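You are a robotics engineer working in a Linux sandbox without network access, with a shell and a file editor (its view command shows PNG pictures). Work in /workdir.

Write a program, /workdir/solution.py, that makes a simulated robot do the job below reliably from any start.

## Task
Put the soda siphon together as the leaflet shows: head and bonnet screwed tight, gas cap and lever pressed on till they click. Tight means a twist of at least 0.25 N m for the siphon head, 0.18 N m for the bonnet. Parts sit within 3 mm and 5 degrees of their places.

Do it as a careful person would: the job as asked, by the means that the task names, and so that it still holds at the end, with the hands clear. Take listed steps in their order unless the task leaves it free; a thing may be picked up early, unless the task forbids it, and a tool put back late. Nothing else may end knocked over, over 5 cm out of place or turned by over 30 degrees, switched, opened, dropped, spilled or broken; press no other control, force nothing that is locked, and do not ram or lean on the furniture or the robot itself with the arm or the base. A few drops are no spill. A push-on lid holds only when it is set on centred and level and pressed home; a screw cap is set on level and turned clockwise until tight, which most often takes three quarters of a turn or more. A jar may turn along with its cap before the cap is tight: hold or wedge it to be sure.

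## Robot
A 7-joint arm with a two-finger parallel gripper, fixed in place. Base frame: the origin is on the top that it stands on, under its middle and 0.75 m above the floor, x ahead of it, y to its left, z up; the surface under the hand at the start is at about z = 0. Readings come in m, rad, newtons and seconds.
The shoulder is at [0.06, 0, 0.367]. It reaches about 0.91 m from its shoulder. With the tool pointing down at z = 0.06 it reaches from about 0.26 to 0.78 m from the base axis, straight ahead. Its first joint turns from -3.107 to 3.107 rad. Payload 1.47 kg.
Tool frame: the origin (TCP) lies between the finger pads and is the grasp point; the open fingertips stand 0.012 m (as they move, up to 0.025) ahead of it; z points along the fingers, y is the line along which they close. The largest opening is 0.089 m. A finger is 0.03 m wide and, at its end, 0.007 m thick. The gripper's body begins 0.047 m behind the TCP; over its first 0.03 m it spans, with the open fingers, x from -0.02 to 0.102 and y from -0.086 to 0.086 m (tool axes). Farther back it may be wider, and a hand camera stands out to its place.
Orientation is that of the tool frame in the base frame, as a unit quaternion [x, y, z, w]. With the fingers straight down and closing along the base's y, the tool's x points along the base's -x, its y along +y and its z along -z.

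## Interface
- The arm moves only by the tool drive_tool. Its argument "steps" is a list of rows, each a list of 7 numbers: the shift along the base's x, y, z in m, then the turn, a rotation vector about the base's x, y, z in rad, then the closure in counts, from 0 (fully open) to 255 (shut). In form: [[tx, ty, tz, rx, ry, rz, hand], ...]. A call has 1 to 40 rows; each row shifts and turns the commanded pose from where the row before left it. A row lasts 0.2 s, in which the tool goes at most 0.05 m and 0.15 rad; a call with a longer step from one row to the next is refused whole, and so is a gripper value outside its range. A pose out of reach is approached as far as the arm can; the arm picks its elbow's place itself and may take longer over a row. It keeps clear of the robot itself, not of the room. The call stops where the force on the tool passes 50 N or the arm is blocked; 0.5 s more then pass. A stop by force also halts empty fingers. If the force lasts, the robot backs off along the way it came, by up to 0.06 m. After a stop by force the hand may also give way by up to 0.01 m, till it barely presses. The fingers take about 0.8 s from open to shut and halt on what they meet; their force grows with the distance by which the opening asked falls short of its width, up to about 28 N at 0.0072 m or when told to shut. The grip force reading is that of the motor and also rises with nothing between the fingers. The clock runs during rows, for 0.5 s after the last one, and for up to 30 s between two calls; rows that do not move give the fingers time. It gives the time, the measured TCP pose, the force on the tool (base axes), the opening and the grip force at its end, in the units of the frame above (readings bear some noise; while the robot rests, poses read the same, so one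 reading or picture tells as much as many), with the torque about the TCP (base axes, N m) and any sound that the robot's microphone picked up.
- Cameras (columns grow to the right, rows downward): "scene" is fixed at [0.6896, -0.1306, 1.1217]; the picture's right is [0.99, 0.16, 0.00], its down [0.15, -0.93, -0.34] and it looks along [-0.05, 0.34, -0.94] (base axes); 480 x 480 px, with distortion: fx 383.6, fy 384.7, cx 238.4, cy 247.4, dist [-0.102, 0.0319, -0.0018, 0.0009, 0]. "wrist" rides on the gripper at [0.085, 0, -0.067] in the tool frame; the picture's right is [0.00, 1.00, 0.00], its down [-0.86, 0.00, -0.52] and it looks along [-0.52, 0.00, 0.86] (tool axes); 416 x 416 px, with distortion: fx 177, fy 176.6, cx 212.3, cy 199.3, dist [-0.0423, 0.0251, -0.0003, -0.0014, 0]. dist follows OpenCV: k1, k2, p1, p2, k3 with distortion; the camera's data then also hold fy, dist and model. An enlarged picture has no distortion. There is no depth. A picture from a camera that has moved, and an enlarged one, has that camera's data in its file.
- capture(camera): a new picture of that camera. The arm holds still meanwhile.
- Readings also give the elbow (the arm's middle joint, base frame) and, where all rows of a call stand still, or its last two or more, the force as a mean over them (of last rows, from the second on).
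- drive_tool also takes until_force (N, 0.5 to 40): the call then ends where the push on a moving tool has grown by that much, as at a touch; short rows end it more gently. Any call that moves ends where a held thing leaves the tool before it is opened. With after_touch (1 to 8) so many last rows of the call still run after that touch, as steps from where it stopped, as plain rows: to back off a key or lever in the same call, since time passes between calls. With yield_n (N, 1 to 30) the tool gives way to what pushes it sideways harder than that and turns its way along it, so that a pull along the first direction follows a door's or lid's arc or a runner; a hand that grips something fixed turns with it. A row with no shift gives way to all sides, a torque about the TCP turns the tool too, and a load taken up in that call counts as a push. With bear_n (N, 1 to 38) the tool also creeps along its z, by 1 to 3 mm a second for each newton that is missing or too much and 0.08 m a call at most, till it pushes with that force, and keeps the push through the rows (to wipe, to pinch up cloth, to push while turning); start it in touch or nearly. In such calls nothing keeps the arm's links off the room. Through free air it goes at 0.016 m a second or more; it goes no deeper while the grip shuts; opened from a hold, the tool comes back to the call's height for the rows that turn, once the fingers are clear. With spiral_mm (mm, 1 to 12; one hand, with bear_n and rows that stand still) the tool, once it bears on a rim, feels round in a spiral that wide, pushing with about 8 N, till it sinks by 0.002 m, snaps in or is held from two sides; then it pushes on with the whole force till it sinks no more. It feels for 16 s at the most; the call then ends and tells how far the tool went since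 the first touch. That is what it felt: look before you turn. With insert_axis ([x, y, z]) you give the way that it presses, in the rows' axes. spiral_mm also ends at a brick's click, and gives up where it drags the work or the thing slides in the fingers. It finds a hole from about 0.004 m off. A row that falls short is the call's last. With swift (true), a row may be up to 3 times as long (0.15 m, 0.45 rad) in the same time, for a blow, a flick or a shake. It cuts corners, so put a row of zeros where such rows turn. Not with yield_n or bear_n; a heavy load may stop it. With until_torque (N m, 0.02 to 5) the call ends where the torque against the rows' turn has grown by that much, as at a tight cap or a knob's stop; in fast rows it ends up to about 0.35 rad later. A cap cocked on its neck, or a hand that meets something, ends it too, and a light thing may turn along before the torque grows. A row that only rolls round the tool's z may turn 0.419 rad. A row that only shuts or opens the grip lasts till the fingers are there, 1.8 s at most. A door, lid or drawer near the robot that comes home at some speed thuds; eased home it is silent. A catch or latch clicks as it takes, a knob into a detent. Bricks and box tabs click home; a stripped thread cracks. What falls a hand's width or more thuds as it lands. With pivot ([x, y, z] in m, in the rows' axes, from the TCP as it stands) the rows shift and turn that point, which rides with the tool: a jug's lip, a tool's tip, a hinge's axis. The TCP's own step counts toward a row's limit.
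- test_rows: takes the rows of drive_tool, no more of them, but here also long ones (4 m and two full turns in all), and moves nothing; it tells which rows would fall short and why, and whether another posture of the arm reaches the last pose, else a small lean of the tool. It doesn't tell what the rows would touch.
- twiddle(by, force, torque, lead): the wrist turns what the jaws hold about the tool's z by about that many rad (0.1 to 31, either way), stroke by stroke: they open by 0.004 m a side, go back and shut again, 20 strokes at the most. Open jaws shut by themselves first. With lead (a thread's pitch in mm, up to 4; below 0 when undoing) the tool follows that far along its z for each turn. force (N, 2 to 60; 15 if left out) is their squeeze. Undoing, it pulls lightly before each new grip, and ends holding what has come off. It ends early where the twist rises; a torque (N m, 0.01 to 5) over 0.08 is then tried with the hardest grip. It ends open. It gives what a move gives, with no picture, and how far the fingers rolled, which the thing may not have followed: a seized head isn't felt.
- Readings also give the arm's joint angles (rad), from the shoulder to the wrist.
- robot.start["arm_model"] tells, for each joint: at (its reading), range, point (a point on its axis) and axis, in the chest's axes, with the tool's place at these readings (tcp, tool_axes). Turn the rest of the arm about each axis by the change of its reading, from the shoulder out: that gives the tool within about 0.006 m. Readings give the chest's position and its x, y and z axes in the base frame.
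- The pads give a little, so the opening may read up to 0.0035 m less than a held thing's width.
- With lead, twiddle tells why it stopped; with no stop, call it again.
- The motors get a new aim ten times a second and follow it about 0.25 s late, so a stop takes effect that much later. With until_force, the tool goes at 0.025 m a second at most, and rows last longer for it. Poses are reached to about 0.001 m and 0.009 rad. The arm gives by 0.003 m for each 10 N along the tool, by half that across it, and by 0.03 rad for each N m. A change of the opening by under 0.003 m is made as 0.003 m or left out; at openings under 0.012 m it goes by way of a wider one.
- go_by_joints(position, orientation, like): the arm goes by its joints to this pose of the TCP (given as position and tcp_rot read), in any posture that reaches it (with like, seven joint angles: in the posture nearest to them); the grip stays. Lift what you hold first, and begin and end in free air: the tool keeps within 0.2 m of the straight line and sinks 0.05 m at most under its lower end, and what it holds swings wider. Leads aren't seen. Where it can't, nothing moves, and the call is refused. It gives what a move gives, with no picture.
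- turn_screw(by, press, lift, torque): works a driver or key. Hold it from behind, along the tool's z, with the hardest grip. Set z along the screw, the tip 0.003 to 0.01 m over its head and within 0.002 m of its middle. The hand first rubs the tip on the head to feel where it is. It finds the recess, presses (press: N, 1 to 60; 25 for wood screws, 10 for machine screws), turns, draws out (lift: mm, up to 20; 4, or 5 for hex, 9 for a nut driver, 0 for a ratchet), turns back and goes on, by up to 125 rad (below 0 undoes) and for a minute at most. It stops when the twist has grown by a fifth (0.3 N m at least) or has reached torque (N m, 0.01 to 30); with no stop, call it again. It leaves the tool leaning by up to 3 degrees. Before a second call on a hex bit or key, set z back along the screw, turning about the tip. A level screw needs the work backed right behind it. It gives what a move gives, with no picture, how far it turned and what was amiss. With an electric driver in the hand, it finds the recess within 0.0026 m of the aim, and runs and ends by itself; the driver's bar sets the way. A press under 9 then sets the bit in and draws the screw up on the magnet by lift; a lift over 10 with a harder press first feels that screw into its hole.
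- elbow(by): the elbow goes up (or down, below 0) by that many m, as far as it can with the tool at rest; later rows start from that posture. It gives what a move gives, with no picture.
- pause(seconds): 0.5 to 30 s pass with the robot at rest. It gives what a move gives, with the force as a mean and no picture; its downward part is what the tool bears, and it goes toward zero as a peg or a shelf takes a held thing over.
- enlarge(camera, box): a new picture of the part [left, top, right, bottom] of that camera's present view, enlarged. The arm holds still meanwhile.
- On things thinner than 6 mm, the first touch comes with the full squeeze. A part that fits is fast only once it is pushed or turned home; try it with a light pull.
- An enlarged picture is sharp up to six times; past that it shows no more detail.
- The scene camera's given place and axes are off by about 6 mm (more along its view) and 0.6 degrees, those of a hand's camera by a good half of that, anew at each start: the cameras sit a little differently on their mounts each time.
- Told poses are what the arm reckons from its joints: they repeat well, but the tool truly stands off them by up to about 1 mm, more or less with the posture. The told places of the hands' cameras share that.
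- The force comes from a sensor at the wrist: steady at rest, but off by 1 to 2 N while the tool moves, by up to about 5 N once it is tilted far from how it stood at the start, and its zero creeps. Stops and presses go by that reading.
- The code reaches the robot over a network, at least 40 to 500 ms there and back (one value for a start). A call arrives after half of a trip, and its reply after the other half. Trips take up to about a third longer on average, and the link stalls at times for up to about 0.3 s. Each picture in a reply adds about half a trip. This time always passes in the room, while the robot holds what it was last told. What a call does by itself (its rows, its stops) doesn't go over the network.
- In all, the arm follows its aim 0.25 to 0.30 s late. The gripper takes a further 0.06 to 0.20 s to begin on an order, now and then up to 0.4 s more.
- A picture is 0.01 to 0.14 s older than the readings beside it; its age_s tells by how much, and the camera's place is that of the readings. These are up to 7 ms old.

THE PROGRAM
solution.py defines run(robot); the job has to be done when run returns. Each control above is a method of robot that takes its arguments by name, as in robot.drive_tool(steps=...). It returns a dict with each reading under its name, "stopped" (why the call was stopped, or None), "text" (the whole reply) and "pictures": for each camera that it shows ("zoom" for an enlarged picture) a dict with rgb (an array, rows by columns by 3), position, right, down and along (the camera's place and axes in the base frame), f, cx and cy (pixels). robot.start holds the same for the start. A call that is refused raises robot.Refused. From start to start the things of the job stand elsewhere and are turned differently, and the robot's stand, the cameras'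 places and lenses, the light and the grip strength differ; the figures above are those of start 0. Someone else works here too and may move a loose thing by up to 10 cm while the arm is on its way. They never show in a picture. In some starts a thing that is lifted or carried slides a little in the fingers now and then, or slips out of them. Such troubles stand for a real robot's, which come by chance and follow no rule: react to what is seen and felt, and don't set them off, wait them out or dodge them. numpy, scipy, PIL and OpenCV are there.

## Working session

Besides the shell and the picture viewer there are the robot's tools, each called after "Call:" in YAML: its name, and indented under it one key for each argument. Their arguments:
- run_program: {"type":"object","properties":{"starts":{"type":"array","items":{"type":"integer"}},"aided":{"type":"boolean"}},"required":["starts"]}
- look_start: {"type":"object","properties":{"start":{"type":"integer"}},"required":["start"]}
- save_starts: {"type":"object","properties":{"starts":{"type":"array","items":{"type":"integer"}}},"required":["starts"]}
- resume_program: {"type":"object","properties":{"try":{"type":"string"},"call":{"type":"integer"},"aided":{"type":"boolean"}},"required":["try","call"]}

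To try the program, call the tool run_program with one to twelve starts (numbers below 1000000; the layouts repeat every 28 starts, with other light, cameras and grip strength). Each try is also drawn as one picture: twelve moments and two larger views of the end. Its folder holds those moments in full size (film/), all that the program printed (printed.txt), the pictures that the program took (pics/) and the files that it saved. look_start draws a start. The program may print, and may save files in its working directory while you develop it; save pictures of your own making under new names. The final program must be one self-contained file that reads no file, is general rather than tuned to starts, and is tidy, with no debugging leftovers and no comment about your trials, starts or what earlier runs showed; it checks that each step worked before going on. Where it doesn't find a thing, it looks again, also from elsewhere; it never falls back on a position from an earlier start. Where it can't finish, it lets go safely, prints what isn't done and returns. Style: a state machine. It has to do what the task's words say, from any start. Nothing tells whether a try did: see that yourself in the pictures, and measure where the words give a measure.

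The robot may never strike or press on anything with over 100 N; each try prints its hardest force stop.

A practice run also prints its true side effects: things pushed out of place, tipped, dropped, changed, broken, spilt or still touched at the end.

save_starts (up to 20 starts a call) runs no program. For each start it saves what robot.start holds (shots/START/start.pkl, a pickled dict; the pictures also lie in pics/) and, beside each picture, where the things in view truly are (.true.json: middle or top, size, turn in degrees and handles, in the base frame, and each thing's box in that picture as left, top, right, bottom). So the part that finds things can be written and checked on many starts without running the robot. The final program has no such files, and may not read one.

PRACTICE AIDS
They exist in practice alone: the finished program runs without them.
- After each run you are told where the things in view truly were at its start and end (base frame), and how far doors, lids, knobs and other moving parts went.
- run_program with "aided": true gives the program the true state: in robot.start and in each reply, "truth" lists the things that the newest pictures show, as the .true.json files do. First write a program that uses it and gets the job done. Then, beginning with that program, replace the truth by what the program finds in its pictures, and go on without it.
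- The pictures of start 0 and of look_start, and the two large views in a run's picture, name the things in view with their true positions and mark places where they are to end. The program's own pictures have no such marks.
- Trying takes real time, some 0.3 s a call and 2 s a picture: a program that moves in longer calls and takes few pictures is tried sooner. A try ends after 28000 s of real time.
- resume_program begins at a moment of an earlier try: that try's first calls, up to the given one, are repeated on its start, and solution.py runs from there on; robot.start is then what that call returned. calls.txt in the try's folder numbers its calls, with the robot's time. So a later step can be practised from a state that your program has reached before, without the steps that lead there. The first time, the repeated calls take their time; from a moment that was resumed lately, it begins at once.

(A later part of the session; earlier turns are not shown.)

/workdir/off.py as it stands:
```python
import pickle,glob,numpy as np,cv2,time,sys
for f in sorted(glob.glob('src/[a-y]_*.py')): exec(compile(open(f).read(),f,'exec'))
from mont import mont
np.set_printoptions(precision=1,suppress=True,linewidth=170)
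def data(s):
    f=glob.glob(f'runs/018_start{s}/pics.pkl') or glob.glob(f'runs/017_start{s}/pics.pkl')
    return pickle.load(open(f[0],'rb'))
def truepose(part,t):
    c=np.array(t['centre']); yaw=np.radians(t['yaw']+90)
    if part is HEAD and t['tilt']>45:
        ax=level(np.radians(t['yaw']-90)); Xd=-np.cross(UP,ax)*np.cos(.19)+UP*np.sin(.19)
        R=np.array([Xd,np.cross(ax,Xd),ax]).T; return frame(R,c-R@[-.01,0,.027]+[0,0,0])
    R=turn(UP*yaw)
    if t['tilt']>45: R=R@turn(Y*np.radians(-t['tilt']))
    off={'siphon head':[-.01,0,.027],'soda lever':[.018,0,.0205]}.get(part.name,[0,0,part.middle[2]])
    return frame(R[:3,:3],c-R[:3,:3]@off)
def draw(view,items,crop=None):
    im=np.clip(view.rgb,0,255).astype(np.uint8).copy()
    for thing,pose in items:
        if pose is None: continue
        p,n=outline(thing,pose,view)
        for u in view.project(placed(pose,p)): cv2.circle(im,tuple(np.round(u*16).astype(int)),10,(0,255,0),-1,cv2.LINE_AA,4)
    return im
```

```bash
cd /workdir && cat src/c_table.py src/d_arm.py
```

```text
# ----------------------------------------------------------------------------- the table

BORE_HEIGHT = 0.170
POST_HEIGHT = 0.168
RACK = (-0.055, 0.015, 0.018)   # where the riser tube stands in the board's post
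UNKNOWN_HEIGHT = 0.28       # the leaflet and whatever else hides the table count as this tall


def bottle_spots(views):
    """Places where a grey column stands on a brown plate with bare table round it."""
    ground = ground_grid((0.5, 0), 0.55, 5 * MM, 0.015)
    plate = mean_seen(mosaic(views, BOTTLE.colours, ground))
    table = mean_seen(mosaic(views, ("table",), ground))
    column = np.mean([mean_seen(mosaic(views, ("grey",), ground + UP * height))
                      for height in (0.09, 0.12, 0.15)], axis=0)
    score = ring_mean(plate, 9, 14) * ring_mean(table, 22, 27) * ring_mean(column, 0, 4)
    return [np.array([*spot[:2], BORE_HEIGHT]) for spot in peaks(score, ground, 0.1, 15)[:3]]


def find_base(thing, telltale, views, grid, allowed):
    """Pose of a thing by its flat base; a piece on that base tells which way round it is."""
    colour = mean_seen(mosaic(views, thing.colours, grid + UP * thing.pieces[0][1, 0, 2]))
    cell, options = grid[1, 0, 0] - grid[0, 0, 0], []
    half = int(0.11 / cell)
    for yaw in np.radians(np.arange(0, 360, 5)):
        base = placed(turn(UP * yaw), thing.pieces[0])[..., [1, 0]] / cell + half
        score = cv2.filter2D(colour, -1, template(filled([base], 2 * half + 1))) * allowed
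        options.append((score.max(), shift(grid.reshape(-1, 3)[score.argmax()]) @ turn(UP * yaw)))
    options = distinct(options, 4)
    doubt = (5 * MM, 5 * MM, 1e-5, 1e-5, 1e-5, 0.1)
    poses = [fit(thing, guess, views, doubt, 5 * MM)[0] for score, guess in options
             if score >= 0.9 * options[0][0]]
    return max(poses, key=lambda pose: fit(telltale, pose, views, np.full(6, MM))[1])


def racked(part, pose):
    return part is RISER and lean(pose) < 0.3


def showing(part, pose):
    """Middle and radius of what shows of a loose part."""
    if racked(part, pose):
        return placed(pose, UP * 0.16), 0.025
    return placed(pose, part.middle), 1.3 * part.size + 0.006


def racked_riser(guess, views):
    """Pose of the riser tube in the board's post, of which only the top shows."""
    pose, support = fit(RISER, guess, views, (4 * MM, 4 * MM, MM, 1e-3, 1e-3, 1e-3), 5 * MM, POST_HEIGHT)
    return at_height(pose, RACK[2]), support


def seated(part, guess, views, above=-1.0):
    """Pose of a part on the siphon, where it may have turned a little since it was held."""
    yaws = [0] if part.round else np.arange(-4, 5) * 0.15
    return max((fit(part, guess @ turn(UP * yaw), views, (2 * MM, 2 * MM, 2 * MM, 0.005, 0.005, 0.1),
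                    3 * MM, above) for yaw in yaws), key=itemgetter(1))


class Relief:
    """Heights of obstacles on a millimetre grid, each widened by a margin."""
    CORNER, CELLS = np.array([-0.4, -1.0]), (1600, 2000)

    def __init__(self, prisms, margin):
        self.heights = np.zeros(self.CELLS, np.uint16)
        for polygon, top in sorted(prisms, key=lambda prism: prism[1]):
            corners = [np.round((polygon - self.CORNER)[:, ::-1] / MM).astype(np.int32)]
            cv2.fillPoly(self.heights, corners, round(top / MM))
            cv2.polylines(self.heights, corners, True, round(top / MM), max(1, int(2 * margin / MM)))

    def at(self, points):
        cells = np.round((points[..., :2] - self.CORNER) / MM).astype(int)
        cells = np.clip(cells, 0, np.subtract(self.CELLS, 1))
        return self.heights[cells[..., 0], cells[..., 1]] * MM

    def clearance(self, points):
        return (points[..., 2] - self.at(points)).min(axis=-1)


def prisms_of(pieces, pose):
    corners = [placed(pose, piece.reshape(-1, 3)).astype(np.float32) for piece in pieces]
    return [(cv2.convexHull(points[:, :2].copy())[:, 0], points[:, 2].max()) for points in corners]


class Table:
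    """Where everything stands, as made out from pictures taken all round above the bottle."""
    CELL = 2 * MM

    def __init__(self, views, bore):
        self.bore, self.parts = bore, {}
        self.grid = ground_grid(bore, 0.56, self.CELL, 0)
        coarse = self.grid[::2, ::2]
        away = np.linalg.norm((coarse - bore)[..., :2], axis=2)
        self.fixtures = {STAND: np.eye(4),
                         BOTTLE: find_base(BOTTLE, HOLDER, views, coarse, away < 3 * MM),
                         BOARD: find_base(BOARD, POST, views, coarse, away > 0.11)}
        self.ground = Relief([prisms_of(thing.pieces, self.fixtures[thing])[0]
                              for thing in (BOTTLE, BOARD)], 0)
        self.map_room(views)

    def map_room(self, views):
        """Marks the bare table, and walls in the large things that hide it."""
        def ever(*colours):
            return np.nan_to_num(mosaic(views, colours, self.grid)).max(axis=0) > 0.5

        def tidied(mask, operation, radius):
            disc = cv2.getStructuringElement(cv2.MORPH_ELLIPSE, (int(2 * radius / self.CELL),) * 2)
            return cv2.morphologyEx(mask.astype(np.uint8), operation, disc)

        bare = tidied(ever("table"), cv2.MORPH_OPEN, 0.008)
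        _, labels, stats, _ = cv2.connectedComponentsWithStats(bare)
        self.bare = labels == 1 + stats[1:, cv2.CC_STAT_AREA].argmax()
        self.top = filled([np.argwhere(self.bare)[:, ::-1]], len(self.grid)) > 0
        floor = tidied(ever("brown", "red", "table") & ~self.top, cv2.MORPH_OPEN, 0.02) > 0
        hidden = ~self.bare & ~floor & (self.ground.at(self.grid) == 0)
        large = tidied(tidied(hidden, cv2.MORPH_OPEN, 0.033), cv2.MORPH_DILATE, 0.015) & hidden
        contours = cv2.findContours(large, cv2.RETR_EXTERNAL, cv2.CHAIN_APPROX_SIMPLE)[0]
        self.unknown = [(self.grid[contour[:, 0, 1], contour[:, 0, 0], :2], UNKNOWN_HEIGHT)
                        for contour in contours]

    def prisms(self, without=None):
        things = {**self.fixtures, **self.parts}
        return self.unknown + [prism for thing, pose in things.items() if thing is not without
                               for prism in prisms_of(thing.pieces, pose)]

    def below(self, point):
        """The spot under `point` on the table, the plate or the board."""
        return np.array([*point[:2], self.ground.at(point)])

    def vacant(self):
        """Cells in which nothing known stands, not even a screw of the plate."""
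        screws = [drum(0, 30, 4, x=x, y=y) for x, y in product((-63, 63), repeat=2)]
        taken = Relief(self.prisms() + prisms_of(screws, self.fixtures[BOTTLE]), 0)
        inland = cv2.distanceTransform(self.top.astype(np.uint8), cv2.DIST_L2, 5) * self.CELL > 0.02
        return (inland & (Relief(self.unknown, 0.015).at(self.grid) == 0)
                & (taken.at(self.grid) <= self.ground.at(self.grid)))

    def search(self, parts, views, doubted=()):
        """Enters those of the parts that the views show, the surest sightings first.

        `doubted` lists parts and spots at which a closer look has not found them.
        """
        if RISER in parts:
            pose, support = racked_riser(self.fixtures[BOARD] @ shift(RACK), views)
            if support > 0.3:
                self.parts[RISER] = pose
        vacant, sightings = self.vacant(), []
        for part in (part for part in parts if part not in self.parts):
            radius = part.girth * MM / self.CELL
            heights = self.ground.at(self.grid) + min(part.middle[2], 0.015)
            colour = mean_seen(mosaic(views, part.colours, self.grid + UP * heights[..., None]))
            blob = ring_mean(colour, 0, radius) - 0.7 * ring_mean(colour, radius + 4, radius + 9)
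            for spot in peaks(blob * vacant, self.grid, 0.08, 13)[:6]:
                score, pose = recognise(part, views, self.below(spot), part.size / 3 + 6 * MM)
                doubts = sum(other is part and flat_distance(spot, place) < 0.02
                             for other, place in doubted)
                if score > 0.3:
                    sightings.append((score - doubts, part, pose))
        for _, part, pose in sorted(sightings, key=first, reverse=True):
            if part not in self.parts:
                middle = placed(pose, part.middle)
                if Relief(self.prisms(), 2 * MM).at(middle) < self.ground.at(middle) + 0.016:
                    self.parts[part] = pose

    def free_spots(self, shoulder, count=3):
        """Roomy spots of bare table within easy reach."""
        free = self.bare & (Relief(self.prisms(), 0).at(self.grid) == 0)
        room = cv2.distanceTransform(free.astype(np.uint8), cv2.DIST_L2, 5) * self.CELL
        reach = np.linalg.norm((self.grid - shoulder)[..., :2], axis=2)
        away = np.linalg.norm((self.grid - self.bore)[..., :2], axis=2)
        score = np.minimum(room, 0.13) - 0.1 * away - np.maximum(np.abs(reach - 0.47) - 0.08, 0)
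        return peaks(score, self.grid, 0, 41)[:count]


# ----------------------------------------------------------------------------- the arm

WIDEST = 0.0888
HEADROOM = 0.025        # kept under the hand and its load on the way
STIFFNESS = 1600        # of the arm and the siphon together when pressing down, in N/m
TWIST_LIMIT = 2.85      # how far the last joint is turned either way


def fingertip(opening):
    """How far the fingertips stand ahead of the tool's origin."""
    return np.interp(opening, (0, 0.02, 0.03, 0.05, 0.07, WIDEST),
                     (0.0246, 0.0256, 0.0252, 0.0232, 0.0189, 0.0126))


@lru_cache(maxsize=None)
class Hand:
    """The room that the hand takes, in the tool frame, between two openings in millimetres."""

    def __init__(self, narrow, wide):
        short, long = np.sort(fingertip(np.array([narrow, wide]) * MM)) / MM
        near, far = narrow / 2, wide / 2
        fingers = [box(xs, side * np.array(ys), zs) for side in (1, -1) for xs, ys, zs in (
            ((-16, 16), (near, far + 7.5), (short - 39, long)),
            ((-8.5, 8.5), (near, far + 13), (short - 39, long - 8)),
            ((-14, 14), (near, far + 16), (short - 52, long - 39)))]
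        span = min(far + 51, 87)
        links = [box((-14, 14), side * np.array([min(near, 12), outer]), zs) for side in (1, -1)
                 for outer, zs in ((far + 28, (short - 62, long - 50)), (span, (short - 85, long - 62)))]
        body = [*links, box((-25, 25), (-52, 52), (-80, -47)), box((-32, 32), (-52, 52), (-120, -80)),
                box((-38, 38), (-52, 52), (-190, -120)), box((-56, -32), (-30, 30), (-120, -82)),
                box((32, 85), (-14, 14), (-125, -92)), box((75, 110), (-22, 22), (-100, -66))]
        self.boxes = np.array(fingers + body).reshape(-1, 8, 3)
        self.fingers = np.concatenate([skin(piece, 3 * MM) for piece in fingers])
        self.body = np.concatenate([skin(piece, 0.012) for piece in body])
        self.whole = np.concatenate([self.fingers[::4], self.body])
        self.tips = np.concatenate([piece[1] for piece in fingers])
        self.knobs = np.concatenate([piece[1] for piece in body])

    def contains(self, points):
        low, high = self.boxes.min(axis=1) - MM, self.boxes.max(axis=1) + MM
        return ((points[:, None] > low) & (points[:, None] < high)).all(axis=2).any()


def opened_from(width):
    """The room that the hand takes between this opening and its widest."""
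    return Hand(round(width / MM), round(WIDEST / MM))


class Space:
    """Tells whether the hand and the arm stay clear of a set of obstacles."""

    def __init__(self, prisms):
        self.tight, self.roomy, self.body, self.way = (
            Relief(prisms, margin * MM) for margin in (1.5, 5, 8, 15))

    def admits(self, tool, hand):
        return (self.tight.clearance(placed(tool, hand.fingers)) > 1.2 * MM
                and self.body.clearance(placed(tool, hand.body)) > 6 * MM)

    def headroom(self, tool, points):
        return self.way.clearance(placed(tool, points))

    def hover(self, tool, points):
        """The lowest pose straight above `tool` from which it is safe to travel."""
        return raised(tool, max(0, HEADROOM + 2 * MM - self.headroom(tool, points)))


class Chain:
    """The arm's kinematics."""
    NIMBLE = np.array([1, 1, 0.15, 1, 1, 1, 1])     # sparing the third joint keeps the elbow up
    UNDERSIDE = np.array([level(around) * np.cos(down) - UP * np.sin(down)
                          for around, down in product(np.arange(12) * np.pi / 6, (0, 0.6, 1.2))])

    def __init__(self, start):
        model, chest = start["arm_model"], np.array(start["chest position"])
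        self.rest, self.limits = np.array(model["at"]), np.array(model["range"]) + (0.08, -0.08)
        self.points = np.array(model["point"]) + chest
        self.axes = np.array(model["axis"]) / np.linalg.norm(model["axis"], axis=1)[:, None]
        self.tool = frame(Rotation.from_matrix(np.transpose(model["tool_axes"])).as_matrix(),
                          model["tcp"] + chest)
        self.shoulder = self.points[1]
        self.barred = []    # tool poses of which the arm has fallen short

    def forward(self, joints):
        """The tool's pose, and a point on each joint's axis and its direction."""
        rotations = Rotation.from_rotvec(self.axes * (joints - self.rest)[:, None]).as_matrix()
        link, points, axes = np.eye(4), np.empty((7, 3)), np.empty((7, 3))
        for i, (rotation, point) in enumerate(zip(rotations, self.points)):
            points[i], axes[i] = placed(link, point), link[:3, :3] @ self.axes[i]
            link = link @ frame(rotation, point - rotation @ point)
        return link @ self.tool, points, axes

    def solve(self, tool, joints=None):
        """Joint angles that reach the pose, or None."""
        if joints is None:
            azimuth = heading(placed(tool, -0.25 * UP) - self.shoulder)
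            twist = wrapped(azimuth + np.pi / 2 - heading(-tool[:3, 1]))
            joints = np.array([azimuth, 0.2, 0, 1.6, 0, 1.0, twist])
        for _ in range(40):
            joints = np.clip(joints, *self.limits.T)
            pose, points, axes = self.forward(joints)
            miss = np.r_[tool[:3, 3] - pose[:3, 3], 0.3 * turn_between(pose, tool)]
            if np.linalg.norm(miss) < 0.2 * MM:
                return joints
            slope = np.r_[np.cross(axes, pose[:3, 3] - points).T, 0.3 * axes.T] * self.NIMBLE
            step = self.NIMBLE * (slope.T @ np.linalg.solve(slope @ slope.T + 1e-4 * np.eye(6), miss))
            joints = joints + step * min(1, 0.4 / np.abs(step).max())
        return None

    def clear(self, joints, space):
        """Whether the wrist and the forearm keep off the obstacles."""
        tool, points, axes = self.forward(joints)
        balls = [(placed(tool, -0.235 * UP), 0.045), (points[4], 0.068),
                 *((points[4] - axes[4] * back, 0.045) for back in np.arange(0.06, 0.3, 0.05))]
        skins = np.concatenate([centre + radius * self.UNDERSIDE for centre, radius in balls])
        return space.way.clearance(skins) > 0.015

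    def descends(self, top, tool, space):
        """Whether the tool can go straight down without a folded elbow or a flip of the wrist."""
        if any(np.abs(tool - other).max() < 0.1 for other in self.barred):
            return False
        joints, drop = None, top[2, 3] - tool[2, 3]
        for height in np.linspace(drop, 0, int(drop / 0.06) + 2):
            joints = self.solve(raised(tool, height), joints)
            if (joints is None or joints[3] > 2.93 or not self.clear(joints, space)
                    or abs(joints[5]) < 0.25 and abs(np.sin(joints[4])) > 0.4):
                return False
        return True

    def strain(self, tools):
        """Roughly how far the arm has to stretch for each pose; 1 is its full length."""
        wrists = tools[..., :3, 3] - 0.247 * tools[..., :3, 2] - self.shoulder
        along = (wrists * tools[..., :3, 2]).sum(axis=-1)
        across = np.sqrt(np.maximum((wrists ** 2).sum(axis=-1) - along ** 2, 0))
        return np.hypot(along, across - 0.076) / 0.645


class Arm:
    """Moves the robot and takes its pictures."""

    def __init__(self, robot):
        self.robot, self.state = robot, robot.start
        self.chain, self.eye = Chain(robot.start), Eye()
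        self.lens = robot.start["pictures"]["wrist"]
        axes = np.array([self.lens["right"], self.lens["down"], self.lens["along"]]).T
        self.mount = inverse(self.pose) @ frame(axes, self.lens["position"])
        self.asked, self.unloaded = WIDEST, np.zeros(3)
        self.news = ""      # sounds and reasons for stops since the last grip

    @property
    def pose(self):
        return frame(Rotation.from_quat(self.state["tcp_rot"]).as_matrix(), self.state["position"])

    @property
    def joints(self):
        return np.array(self.state["joint angles"])

    @property
    def force(self):
        """The force on the tool since it was last tared."""
        return self.state["contact_force"] - self.unloaded

    @property
    def opening(self):
        return self.state["opening"]

    def bulk(self, load=()):
        """Points on the hand as it is now, and on its load, in the tool frame."""
        opening = round(self.opening / MM)
        return np.concatenate([Hand(opening, opening).whole, np.reshape(load, (-1, 3))])

    def note(self, reply):
        self.state = reply
        self.news += f" {reply.get('heard')} {reply['stopped']}"
        return reply["stopped"]

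    def drive(self, rows, **options):
        """Runs rows of shifts and turns; tells why they were stopped, if they were."""
        closure = float(np.clip(255 * (1 - self.asked / WIDEST), 0, 255))
        steps = [[*map(float, row), closure] for row in rows]
        for start in range(0, len(steps), 40):
            if self.note(self.robot.drive_tool(steps=steps[start:start + 40], **options)):
                break
        return self.state["stopped"]

    def glide(self, goal, pace=0.04, **options):
        """A straight move, `pace` to a row; tells why it was stopped, if it was."""
        way = np.r_[goal[:3, 3] - self.pose[:3, 3], turn_between(self.pose, goal)]
        count = int(max(np.linalg.norm(way[:3]) / pace, np.linalg.norm(way[3:]) / 0.14)) + 1
        stopped = self.drive([way / count] * count, **options)
        if "out of reach" in self.state["text"] and np.linalg.norm((goal - self.pose)[:3, 3]) > 5 * MM:
            self.chain.barred.append(goal)
            raise Setback("the arm falls short")
        return stopped

    def go(self, goal, pace=0.04, **options):
        """A straight move that must not meet anything."""
        if self.glide(goal, pace, **options):
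            raise Setback(f"a move was cut short ({self.state['stopped']})")

    def roll(self, angle, pace, **options):
        """Turns clockwise, seen from above."""
        count = int(abs(angle) / pace) + 1
        return self.drive([(0, 0, 0, 0, 0, -angle / count)] * count, **options)

    def settle(self, goal, point=np.zeros(3)):
        """Corrects until a point of the tool frame is where the goal pose puts it."""
        for _ in range(5):
            miss = placed(goal, point) - placed(self.pose, point)
            if np.hypot(*miss[:2]) < 0.35 * MM and abs(miss[2]) < 0.8 * MM:
                return
            self.drive([(*np.clip(0.7 * miss, -0.01, 0.01), 0, 0, 0)])

    def tare(self):
        self.drive(np.zeros((2, 6)))
        self.unloaded = np.array(self.state["contact_force"])

    def bear(self, push, slant):
        """One short step toward pressing down with `push`, the force leaning by `slant`."""
        force = self.force
        aside = 0.15 * MM * (force[:2] - slant[:2] * force[2])
        rise = np.clip((force[2] - push) / STIFFNESS, -2 * MM, 5 * MM)
        self.drive([(*aside / 2, rise / 2, 0, 0, 0)] * 2 + [np.zeros(6)] * 2)

    def jaws(self, opening):
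        if opening != self.asked:
            self.asked = opening
            self.drive([np.zeros(6)])

    def withdraw(self, space):
        """Rises straight out of the clutter and opens wide."""
        self.go(space.hover(self.pose, opened_from(self.opening).whole))
        self.jaws(WIDEST)

    def swing(self, start, end, halvings=3):
        """Goes by the joints; a way that the robot finds too wide is taken in halves."""
        pose = self.chain.forward(end)[0]
        try:
            stopped = self.note(self.robot.go_by_joints(
                position=pose[:3, 3].tolist(), like=end.tolist(),
                orientation=Rotation.from_matrix(pose[:3, :3]).as_quat().tolist()))
        except self.robot.Refused:
            if not halvings:
                raise
            self.swing(start, (start + end) / 2, halvings - 1)
            self.swing((start + end) / 2, end, halvings - 1)
        else:
            if stopped:
                raise Setback(f"a move was cut short ({stopped})")

    def travel(self, goal, space, load=()):
        """Goes up, across by the joints and down, no higher than the obstacles demand."""
        bulk = self.bulk(load)

        def passable(start, end):
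            line = np.linspace(start, end, int(np.abs(end - start).max() / 0.07) + 2)
            return all(space.headroom(self.chain.forward(joints)[0], bulk) > HEADROOM - 5 * MM
                       and self.chain.clear(joints, space) for joints in line)

        def levels(pose, seed):
            poses = [raised(space.hover(pose, bulk), lift) for lift in np.arange(0, 0.4, 0.04)]
            solved = [(pose, self.chain.solve(pose, seed)) for pose in poses]
            return [(pose, joints) for pose, joints in solved if joints is not None]

        routes = product(levels(self.pose, self.joints), levels(goal, None))
        for (start, before), (end, after) in sorted(routes, key=lambda r: r[0][0][2, 3] + r[1][0][2, 3]):
            if passable(before, after):
                if start[2, 3] > self.pose[2, 3] + 3 * MM:
                    self.go(start)
                self.swing(before, after)
                if end[2, 3] > goal[2, 3] + 3 * MM:
                    self.go(goal)
                return
        raise Setback("there is no clear way for the arm")

    def picture(self, region):
        reply = self.robot.enlarge(camera="wrist", box=[int(edge) for edge in region])
        return View(reply["pictures"]["zoom"], self.eye)

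    def close_up(self, point, radius):
        """An enlarged picture of the surroundings of a point."""
        lens, width = self.lens, self.lens["rgb"].shape[1]
        local = placed(inverse(self.pose @ self.mount), point)
        matrix = np.array([[lens["f"], 0, lens["cx"]], [0, lens["fy"], lens["cy"]], [0, 0, 1]])
        pixel = cv2.projectPoints(local[None], np.zeros(3), np.zeros(3), matrix,
                                  np.array(lens["dist"]))[0].ravel()
        half = int(np.clip(lens["f"] * radius / local[2], width / 12, width / 2))
        pixel = np.clip(pixel, half, width - half).astype(int)
        return self.picture([*(pixel - half), *(pixel + half)])

    def awkwardness(self, tool, point, space):
        """How poorly the camera would see a point with the hand open; over 1 if not at all."""
        camera = tool @ self.mount
        local = placed(inverse(camera), point)
        distance = np.linalg.norm(local)
        sight = camera[:3, 3] + np.outer(np.arange(0.05, distance - 0.015, 0.004) / distance,
                                         point - camera[:3, 3])
        hidden = (space.roomy.clearance(sight) < 0
                  or opened_from(WIDEST).contains(placed(inverse(tool), sight)))
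        return hidden + (1 - local[2] / distance) * 3.5

    def look_round(self, point, height, count, space, screens, shoot):
        """Pictures that `shoot` takes from evenly spaced sides of a point."""
        outward = (point - self.chain.shoulder) * (1, 1, 0)
        farthest = np.interp(height, (0.3, 0.42), (0.64, 0.58))
        position = (self.chain.shoulder * (1, 1, 0) + UP * height
                    + level(heading(outward)) * np.clip(np.linalg.norm(outward), 0.28, farthest))
        rounds = []
        for first_side in heading(outward) + np.arange(np.pi / 16, 2 * np.pi / count, np.pi / 8):
            poses = [space.hover(looking(position, first_side + side * 2 * np.pi / count), self.bulk())
                     for side in range(count)]
            stops = [(joints[6], pose) for pose in poses
                     if (joints := self.chain.solve(pose)) is not None and self.chain.clear(joints, space)]
            cost = (3 * (count - len(stops)) + sum(self.awkwardness(pose, point, screens) + 3 * pose[2, 3]
                                                   + 0.01 * twist ** 2 for twist, pose in stops))
            rounds.append((cost, sorted(stops, key=first, reverse=bool(self.joints[6] > 0))))
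        views = []
        for _, pose in min(rounds, key=first)[1]:
            self.travel(pose, space)
            views += shoot()
        return views
```

```bash
cd /workdir && cat src/e_plan.py src/z_dev.py; cat t10.py t10.sh t11.py
```

```text
# ----------------------------------------------------------------------------- planning grips

GAP = 0.011     # by which the fingers are opened wider than a part, before and after a grip


@dataclass
class Move:
    """A grip (the tool's pose in the part's frame) and the pose to which it takes the part."""
    grip: np.ndarray
    width: float
    goal: np.ndarray
    final: bool


def pad_places(hold, pitch, girth):
    """Places (x, z) for the middle of the fingertips' end on a hold, each with a cost.

    The steps take in the places where a corner just clears the table under a lying part and
    under a standing one. The cost grows as less of the hold lies well inside the pads.
    """
    sin, cos = np.sin(pitch), np.cos(pitch)
    heights = np.arange(hold.low + 0.5, hold.high)
    for x, z in product((1.8 + 16 * abs(cos) - girth) % 3 + np.arange(-21, 16, 3),
                        (1.8 + 16 * sin - hold.low) % 3 + np.arange(hold.low - 18, hold.high + 16, 3)):
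        aside, along = np.meshgrid(np.array([-2, 0, 2]) - x, heights - z)
        across, depth = aside * cos - along * sin, aside * sin + along * cos
        on_pad = (np.abs(across) < 15.3) & (depth > 0.7) & (depth < 30)
        if on_pad.all() if hold.facings else (on_pad.sum(axis=0) >= (2, 4, 2)).all():
            yield x, z, (ramp(on_pad.sum() / 3, 14, 0) + 0.02 * abs(across[on_pad].mean())
                         + 0.04 * abs(depth[on_pad].mean() - 8) ** 0.5)


@lru_cache(maxsize=None)
class Grips:
    """The ways to hold a part; the straight grips from above come first and cost least."""

    def __init__(self, part):
        def rolls(degrees):
            return np.array([turn(UP * np.radians(angle)) for angle in degrees])

        def tool(hold, x, z, pitch):
            return (shift(np.array([x, 0, z]) * MM) @ turn(Y * (np.pi + pitch))
                    @ shift(-UP * fingertip(2 * hold.radius * MM)))

        main = part.holds[0]
        straight = rolls(range(0, 360, 10 if part.round else 180)) @ tool(main, 0, part.grip, 0)
        entries = [(straight, main, 0, -1)]
        for hold, pitch in product(part.holds, np.radians(range(0, 166, 15))):
            bases = shift(X * hold.x * MM) @ rolls(hold.facings or range(0, 360, 15))
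            for (x, z, cost), flip in product(pad_places(hold, pitch, part.girth), rolls((0, 180))):
                entries.append((bases @ tool(hold, x, z, pitch) @ flip, hold, pitch + 1e-3, cost))
        self.poses = np.concatenate([entry[0] for entry in entries])
        self.widths, self.pitches, self.costs = np.concatenate(
            [[(2 * hold.radius * MM, pitch, cost)] * len(poses) for poses, hold, pitch, cost in entries]).T


def gripping(width):
    return Hand(round(width / MM), round((width + GAP) / MM))


class Planner:
    """Finds how to take one part to its place, by way of a free spot of the table if need be."""
    PATIENCE = 5000

    def __init__(self, part, table, chain, extra=()):
        self.part, self.chain, self.grips = part, chain, Grips(part)
        self.space = Space([*table.prisms(without=part), *extra])
        self.spots = table.free_spots(chain.shoulder)
        self.upright = [down for down in part.rests if down[2] == -1]

    def resting_places(self, rests):
        return [self.part.resting(down, yaw, spot) for spot in self.spots for down in rests
                for yaw in np.arange(12) * np.pi / 6]

    def rough_costs(self, pose, chosen):
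        """Cost of some of the grips on the part in this pose; infinite if plainly impossible."""
        tools, costs = pose @ self.grips.poses[chosen], np.full(len(chosen), np.inf)
        tilts, strains = np.arccos(np.clip(-tools[:, 2, 2], -1, 1)), self.chain.strain(tools)
        possible = ((tilts < np.where(tools[:, 2, 3] < 0.1, 1.4, 1.6))
                    & (strains < 0.99) & (strains > 0.25))
        for width in np.unique(self.grips.widths[chosen]):
            some = np.flatnonzero(possible & (self.grips.widths[chosen] == width))
            hand, rotations = gripping(width), tools[some, :3, :3].transpose(0, 2, 1)
            tips, knobs = (points @ rotations + tools[some, None, :3, 3]
                           for points in (hand.tips, hand.knobs))
            clear = (self.space.tight.clearance(tips) > 1.2 * MM) & (self.space.body.clearance(knobs) > 6 * MM)
            cost = (0.4 * tilts[some] ** 2 + ramp(tilts[some], 1.1, 1.6)
                    + 0.5 * (self.space.roomy.clearance(tips) < MM)
                    + 1.5 * ramp(strains[some], 0.92, 1) + ramp(strains[some], 0.45, 0.25))
            costs[some] = np.where(clear, cost, np.inf)
        return costs

    def room_for(self, pose, grip, width):
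        """Whether the hand can come down on the part in this pose, shut, and leave again."""
        tool, points = pose @ grip, placed(inverse(grip), self.part.surface)
        opened = round((width + GAP) / MM)
        return (self.space.admits(tool, gripping(width))
                and not Hand(round(width / MM) + 4, opened).contains(points)
                and not any(Hand(opened, opened).contains(points - tool[2, :3] * lift)
                            for lift in (0.005, 0.01, 0.02, 0.035)))

    def in_reach(self, pose, grip, width):
        tool = pose @ grip
        bulk = np.concatenate([opened_from(width).whole, placed(inverse(grip), self.part.corners)])
        return self.chain.descends(raised(self.space.hover(tool, bulk), 0.035), tool, self.space)

    def moves(self, pose, goals, final, steepest=np.pi):
        """Feasible moves from the pose to one of the goals, the cheapest first."""
        chosen = np.flatnonzero(self.grips.pitches <= steepest)
        costs = self.grips.costs[chosen] + self.rough_costs(pose, chosen)
        chosen, costs = chosen[np.isfinite(costs)], costs[np.isfinite(costs)]
        totals = np.array([costs + self.rough_costs(goal, chosen) for goal in goals])
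        takes, reached, patience = {}, {}, self.PATIENCE

        def workable(place, where, index):
            grip, width = self.grips.poses[index], self.grips.widths[index]
            key = where, np.round(grip[:3, :3], 2).tobytes()
            if reached.get(key) is False or not self.room_for(place, grip, width):
                return False
            reached[key] = self.in_reach(place, grip, width)
            return reached[key]

        for option in np.argsort(totals, axis=None)[:np.isfinite(totals).sum()]:
            where, index = option // len(chosen), chosen[option % len(chosen)]
            if index not in takes:
                takes[index] = workable(pose, -1, index)
            if takes[index]:
                if workable(goals[where], where, index):
                    yield Move(self.grips.poses[index], self.grips.widths[index], goals[where], final)
                patience -= 1
                if patience == 0:
                    return

    def fetch(self, pose):
        """A move that brings the part to a free spot, or None."""
        places = self.resting_places(self.upright if lean(pose) < 0.3 else self.part.rests)
        return next(self.moves(pose, places, False), None)

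    def plan(self, pose, goals, steepest, detours=2):
        """The first move on the shortest way from the pose to one of the goals, or None."""
        for move in self.moves(pose, goals, True, steepest):
            return move
        for detour, rests in enumerate([self.upright, self.part.rests][:detours]):
            tried = []
            for move in self.moves(pose, self.resting_places(rests), False) if rests else ():
                if not any(move.goal is other for other in tried):
                    tried.append(move.goal)
                    if self.plan(move.goal, goals, steepest, detour):
                        return move
                    if len(tried) == 20:
                        break
        return None


# ============================================================ development hooks (not in the final file)
import pickle as _pickle, time as _time
np.set_printoptions(precision=1, suppress=True, linewidth=170)
_truth, _log, _out, _print = {}, [], [], print
def print(*a, **k):
    _out.append(' '.join(map(str, a)))
    if _OFFLINE: _print(*a)
_OFFLINE = False
def _true(part):
    t = _truth.get(part.name)
    if t is None: return None
    c=np.array(t['centre']); yaw=np.radians(t['yaw']+90)
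    if part is HEAD and t['tilt']>45:
        ax=level(np.radians(t['yaw']-90)); Xd=-np.cross(UP,ax)*np.cos(.19)+UP*np.sin(.19)
        R=np.array([Xd,np.cross(ax,Xd),ax]).T; return frame(R,c-R@[-.01,0,.027])
    R=turn(UP*yaw)
    if t['tilt']>45: R=R@turn(Y*np.radians(-t['tilt']))
    off={'siphon head':[-.01,0,.027],'soda lever':[.018,0,.0205]}.get(part.name,[0,0,part.middle[2]])
    return frame(R[:3,:3],c-R[:3,:3]@off)
def _cmp(part, pose):
    tp = _true(part)
    if tp is None or pose is None: return ''
    d = (placed(pose, part.middle) - placed(tp, part.middle)) * 1000
    s = f'err {d} lean {np.degrees(lean(pose)):.1f}/{_truth[part.name]["tilt"]}'
    if not part.round: s += f' yaw {np.degrees(turn_between(tp, pose)[2]):.1f}'
    return s
class _Proxy:
    def __init__(s, robot): s.r, s.start, s.Refused, s.n, s.t = robot, robot.start, robot.Refused, 0, 0
    def __getattr__(s, name):
        def call(**k):
            try: r = getattr(s.r, name)(**k)
            except s.Refused as e:
                _log.append((name, k, ('refused', str(e)))); s.n += 1; print(f'      refused {name} {e}'); raise
            s.n += 1; s.t = r.get('time', s.t)
            for t in r.get('truth', []) or []: _truth[t['name']] = t
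            _log.append((name, k, {**r, 'pictures': {c: {a: b for a, b in p.items() if a != 'rgb'} for c, p in r.get('pictures', {}).items()}}))
            if r.get('heard'): print(f'      heard {r["heard"]} at call {s.n}')
            return r
        return call
_fit, _recognise, _fits = fit, recognise, []
def fit(thing, guess, views, *a, **k):
    r = _fit(thing, guess, views, *a, **k); _fits.append((thing, guess, r)); return r
def recognise(thing, *a):
    r = _recognise(thing, *a); _fits.append((thing, None, (r[1], r[0]))); return r
def _wrap(cls, name, after):
    f = getattr(cls, name)
    def g(self, *a, **k):
        _fits.clear(); r = None
        try: r = f(self, *a, **k); return r
        finally:
            try: after(self, r, *a)
            except Exception as e: print('dev', name, repr(e))
    setattr(cls, name, g)
def _state(name):
    f = getattr(Job, name)
    def g(self):
        print(f'[{self.arm.robot.n} t={self.arm.robot.t:.0f}] {name} {self.part.name}', flush=True)
        return f(self)
    setattr(Job, name, g)
def _tilt(p): return round(np.degrees(np.pi - lean(p)))
def _last(j, what):
    if _fits:
        th, guess, (pose, sup) = _fits[-1]
        print(f'    {what} sup {sup:.2f}', '' if guess is None else f'moved {(placed(pose, th.middle) - placed(guess, th.middle)) * 1000}', _cmp(th, pose))
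def _regard(j, r):
    th, guess, _ = _fits[0]; pose = j.carried
    print(f'    held sups {[round(float(f[2][1]), 2) for f in _fits]} open {j.arm.opening * 1000:.1f} moved {(placed(pose, th.middle) - placed(guess, th.middle)) * 1000} before: {_cmp(th, guess)} after: {_cmp(th, pose)}')
def _check(j, r):
    for th, guess, (pose, sup) in [max((f for f in _fits if f[0] is t), key=lambda f: f[2][1]) for t in {f[0]: 0 for f in _fits}]: print(f'    check {th.name} sup {sup:.2f} moved {(placed(pose, th.middle) - placed(guess, th.middle)) * 1000} yaw {np.degrees(turn_between(guess, pose)[2]):.1f}', _cmp(th, pose))
def _survey(j, r):
    print('    ' + ' | '.join(f'{p.name} ' + (f'{placed(j.table.parts[p], p.middle)[:2] * 1000} ' + (f'e{flat_distance(placed(j.table.parts[p], p.middle), placed(_true(p), p.middle)) * 1000:.0f}' if p.name in _truth else '') if p in j.table.parts else 'NONE') for p in (s.part for s in j.todo)))
_wrap(Job, 'survey', _survey)
_wrap(Job, 'prepare', lambda j, r: print('    bore', j.bore * 1000, _truth.get('siphon bottle', {}).get('centre'), 'mount', j.arm.eye.mount_error * 1000, 'early', [p.name for p in j.early]))
_wrap(Job, 'locate', lambda j, r: _last(j, 'located'))
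_wrap(Job, 'last_look', lambda j, r, *a: _last(j, 'pre-grasp'))
_wrap(Job, 'regard', _regard)
_wrap(Job, 'check', _check)
_wrap(Job, 'plan', lambda j, r: j.move and print(f'    tilt {_tilt(j.table.parts[j.part] @ j.move.grip)}>{_tilt(j.move.goal @ j.move.grip)} width {j.move.width * 1000:.1f} final {j.move.final} goal {j.move.goal[:3, 3] * 1000}'))
_wrap(Job, 'take', lambda j, r, *a: print(f'    grip {j.arm.opening * 1000:.1f} {j.arm.state["grip_force"]} F {j.arm.force}'))
_JOB = []
def _z(): j = _JOB[0]; return '' if j.held is None else f'part z {j.carried[2, 3] * 1000:.1f}'
_glide, _drive = Arm.glide, Arm.drive
def _g(self, goal, pace=0.04, **o):
    r = _glide(self, goal, pace, **o)
    if o and (r or pace == .002): print(f'    touch {bool(r)} {_z()} tool {self.pose[:3, 3] * 1000} F {self.force}')
    return r
Arm.glide = _g
_wrap(Arm, 'bear', lambda a, r, *x: x[0] and print(f'    bear F {a.force} {_z()} open {a.opening * 1000:.1f}'))
_wrap(Arm, 'roll', lambda a, r, *x: x[0] > 0 and print(f'    roll {x[0]:.2f} q7 {a.joints[6]} {_z()} F {a.force} T {a.state["ft_torque"]} {(r or "")[:60]}'))
for _s in State:
    if _s is not State.STOP: _state(_s.name.lower())
def run(robot):
    proxy = _Proxy(robot); job = Job(proxy); _JOB.append(job); t0 = _time.process_time()
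    try: job.run()
    finally:
        print(f'calls {proxy.n} t={proxy.t:.0f} cpu {_time.process_time() - t0:.0f}')
        if not _OFFLINE:
            _pickle.dump((robot.start, _log), open('log.pkl', 'wb')); open('dev.txt', 'w').write('\n'.join(_out) + '\n')
            _print('\n'.join(l[:110] for l in _out if l[0] not in ' ['))
from off import *
TH={t.name:t for t in (*PARTS,BOTTLE,BOARD,STAND)}
def table(s):
    d=pickle.load(open(f'v/table{s}.pkl','rb')); tb=Table.__new__(Table); tb.__dict__.update(d)
    tb.parts={TH[k]:v for k,v in d['parts'].items()}; tb.fixtures={TH[k]:v for k,v in d['fixtures'].items()}
    tb.ground=Relief([prisms_of(t.pieces,tb.fixtures[t])[0] for t in (BOTTLE,BOARD)],0); return tb
if __name__=='__main__':
  for s in map(int,sys.argv[1:]):
    tb=table(s); ch=Chain(pickle.load(open(f'shots/{s}/start.pkl','rb'))); T=data(s)[-1]['truth']
    for p in PARTS[1:]:
        tp=truepose(p,T[p.name]); tb.parts[p]=raised(tp,tb.ground.at(tp[:3,3])-p.foot(tp))
    o=f'{s}:'
    base=shift(tb.bore*[1,1,0])@turn(UP*s)
    siphon=prisms_of(SIPHON.pieces,base); t0=time.time()
    for p in (SPRING,PIN,BONNET,CAP,LEVER):
        if not Planner(p,tb,ch,siphon).fetch(tb.parts[p]):
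            m=Planner(p,tb,ch).fetch(tb.parts[p]); o+=f' early {p.name} {bool(m)} {time.time()-t0:.0f}s'
            if m: tb.parts[p]=m.goal
    for st in STEPS:
        p=st.part; seat=base@shift((st.offset*MM,0,st.seat*MM)); pose=tb.parts[p]
        goals=[at_height(seat,max(st.seat,st.deepest)*MM)@turn(UP*a) for a in (np.arange(12)*np.pi/6 if p is not LEVER else [0])]
        t0=time.time(); pl=Planner(p,tb,ch); w=''
        for k in range(4):
            m=pl.plan(pose,goals,1.58*st.inside)
            if m is None: w+=' FAIL'; break
            tl=lambda P:round(np.degrees(np.pi-lean(P@m.grip)))
            if not(m.final and tl(pose)==0 and k==0): w+=f' {tl(pose)}>{tl(m.goal)}'+('' if m.final else 'L' if lean(m.goal)>.1 else 'S')
            if m.final: break
            pose=m.goal
        if w: o+=f' |{p.name[-4:]}{w} {time.time()-t0:.0f}s'
        tb.parts[p]=seat
    print(o,flush=True)
export OMP_NUM_THREADS=1; (python3 t10.py 0 1 2 3 4 5 6 7 8 9 > v/o1 2>&1 &  python3 t10.py 10 11 12 13 14 15 16 17 18 19 > v/o2 2>&1; wait); cat v/o1 v/o2
from t10 import *
import off, collections
for arg in sys.argv[1:]:
    s,n=arg.split(':'); s=int(s); p={q.name[-3:]:q for q in PARTS}[n]
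    tb=table(s); ch=Chain(pickle.load(open(f'shots/{s}/start.pkl','rb'))); T=data(s)[-1]['truth']
    for q in PARTS[1:]:
        tp=truepose(q,T[q.name]); tb.parts[q]=raised(tp,tb.ground.at(tp[:3,3])-q.foot(tp))
    base=shift(tb.bore*[1,1,0])@turn(UP*s)
    for st in STEPS:
        if st.part is p: break
        tb.parts[st.part]=base@shift((st.offset*MM,0,st.seat*MM))
    pl=Planner(p,tb,ch); pose=tb.parts[p]; print(arg,pose[:3,3]*1000,tb.bore*1000)
    ch_=np.arange(len(pl.grips.costs)); c=pl.grips.costs+pl.rough_costs(pose,ch_); idx=np.argsort(c)[:np.isfinite(c).sum()]
    C=collections.Counter(); seen=set()
    for i in idx:
        g,w=pl.grips.poses[i],pl.grips.widths[i]; tool=pose@g; key=np.round(g[:3,:3],2).tobytes()
        if key in seen: continue
        tl=round(np.degrees(np.pi-lean(tool)))
        if not pl.room_for(pose,g,w): continue
        seen.add(key)
        bulk=np.concatenate([opened_from(w).whole,placed(inverse(g),p.corners)]); top=raised(pl.space.hover(tool,bulk),.035)
        j=None; drop=top[2,3]-tool[2,3]; why='ok'
        for h in np.linspace(drop,0,int(drop/.06)+2):
            j=ch.solve(raised(tool,h),j)
            w_='noik' if j is None else 'q4' if j[3]>2.93 else 'clear' if not ch.clear(j,pl.space) else 'wrist' if abs(j[5])<.25 and abs(np.sin(j[4]))>.4 else None
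            if w_: why=w_+('top' if h==drop else 'bot' if h==0 else 'mid'); break
        C[tl,why]+=1
        if len(sys.argv)==2: print(tl,why,'z',np.round(tool[:3,2]*100),'x',np.round(tool[:3,0]*100),'top',round(top[2,3],3),'jtop',None if (j:=ch.solve(top)) is None else np.round(j*100),'jbot',None if (j:=ch.solve(tool)) is None else np.round(j*100))
    print(sorted(C.items()))
```

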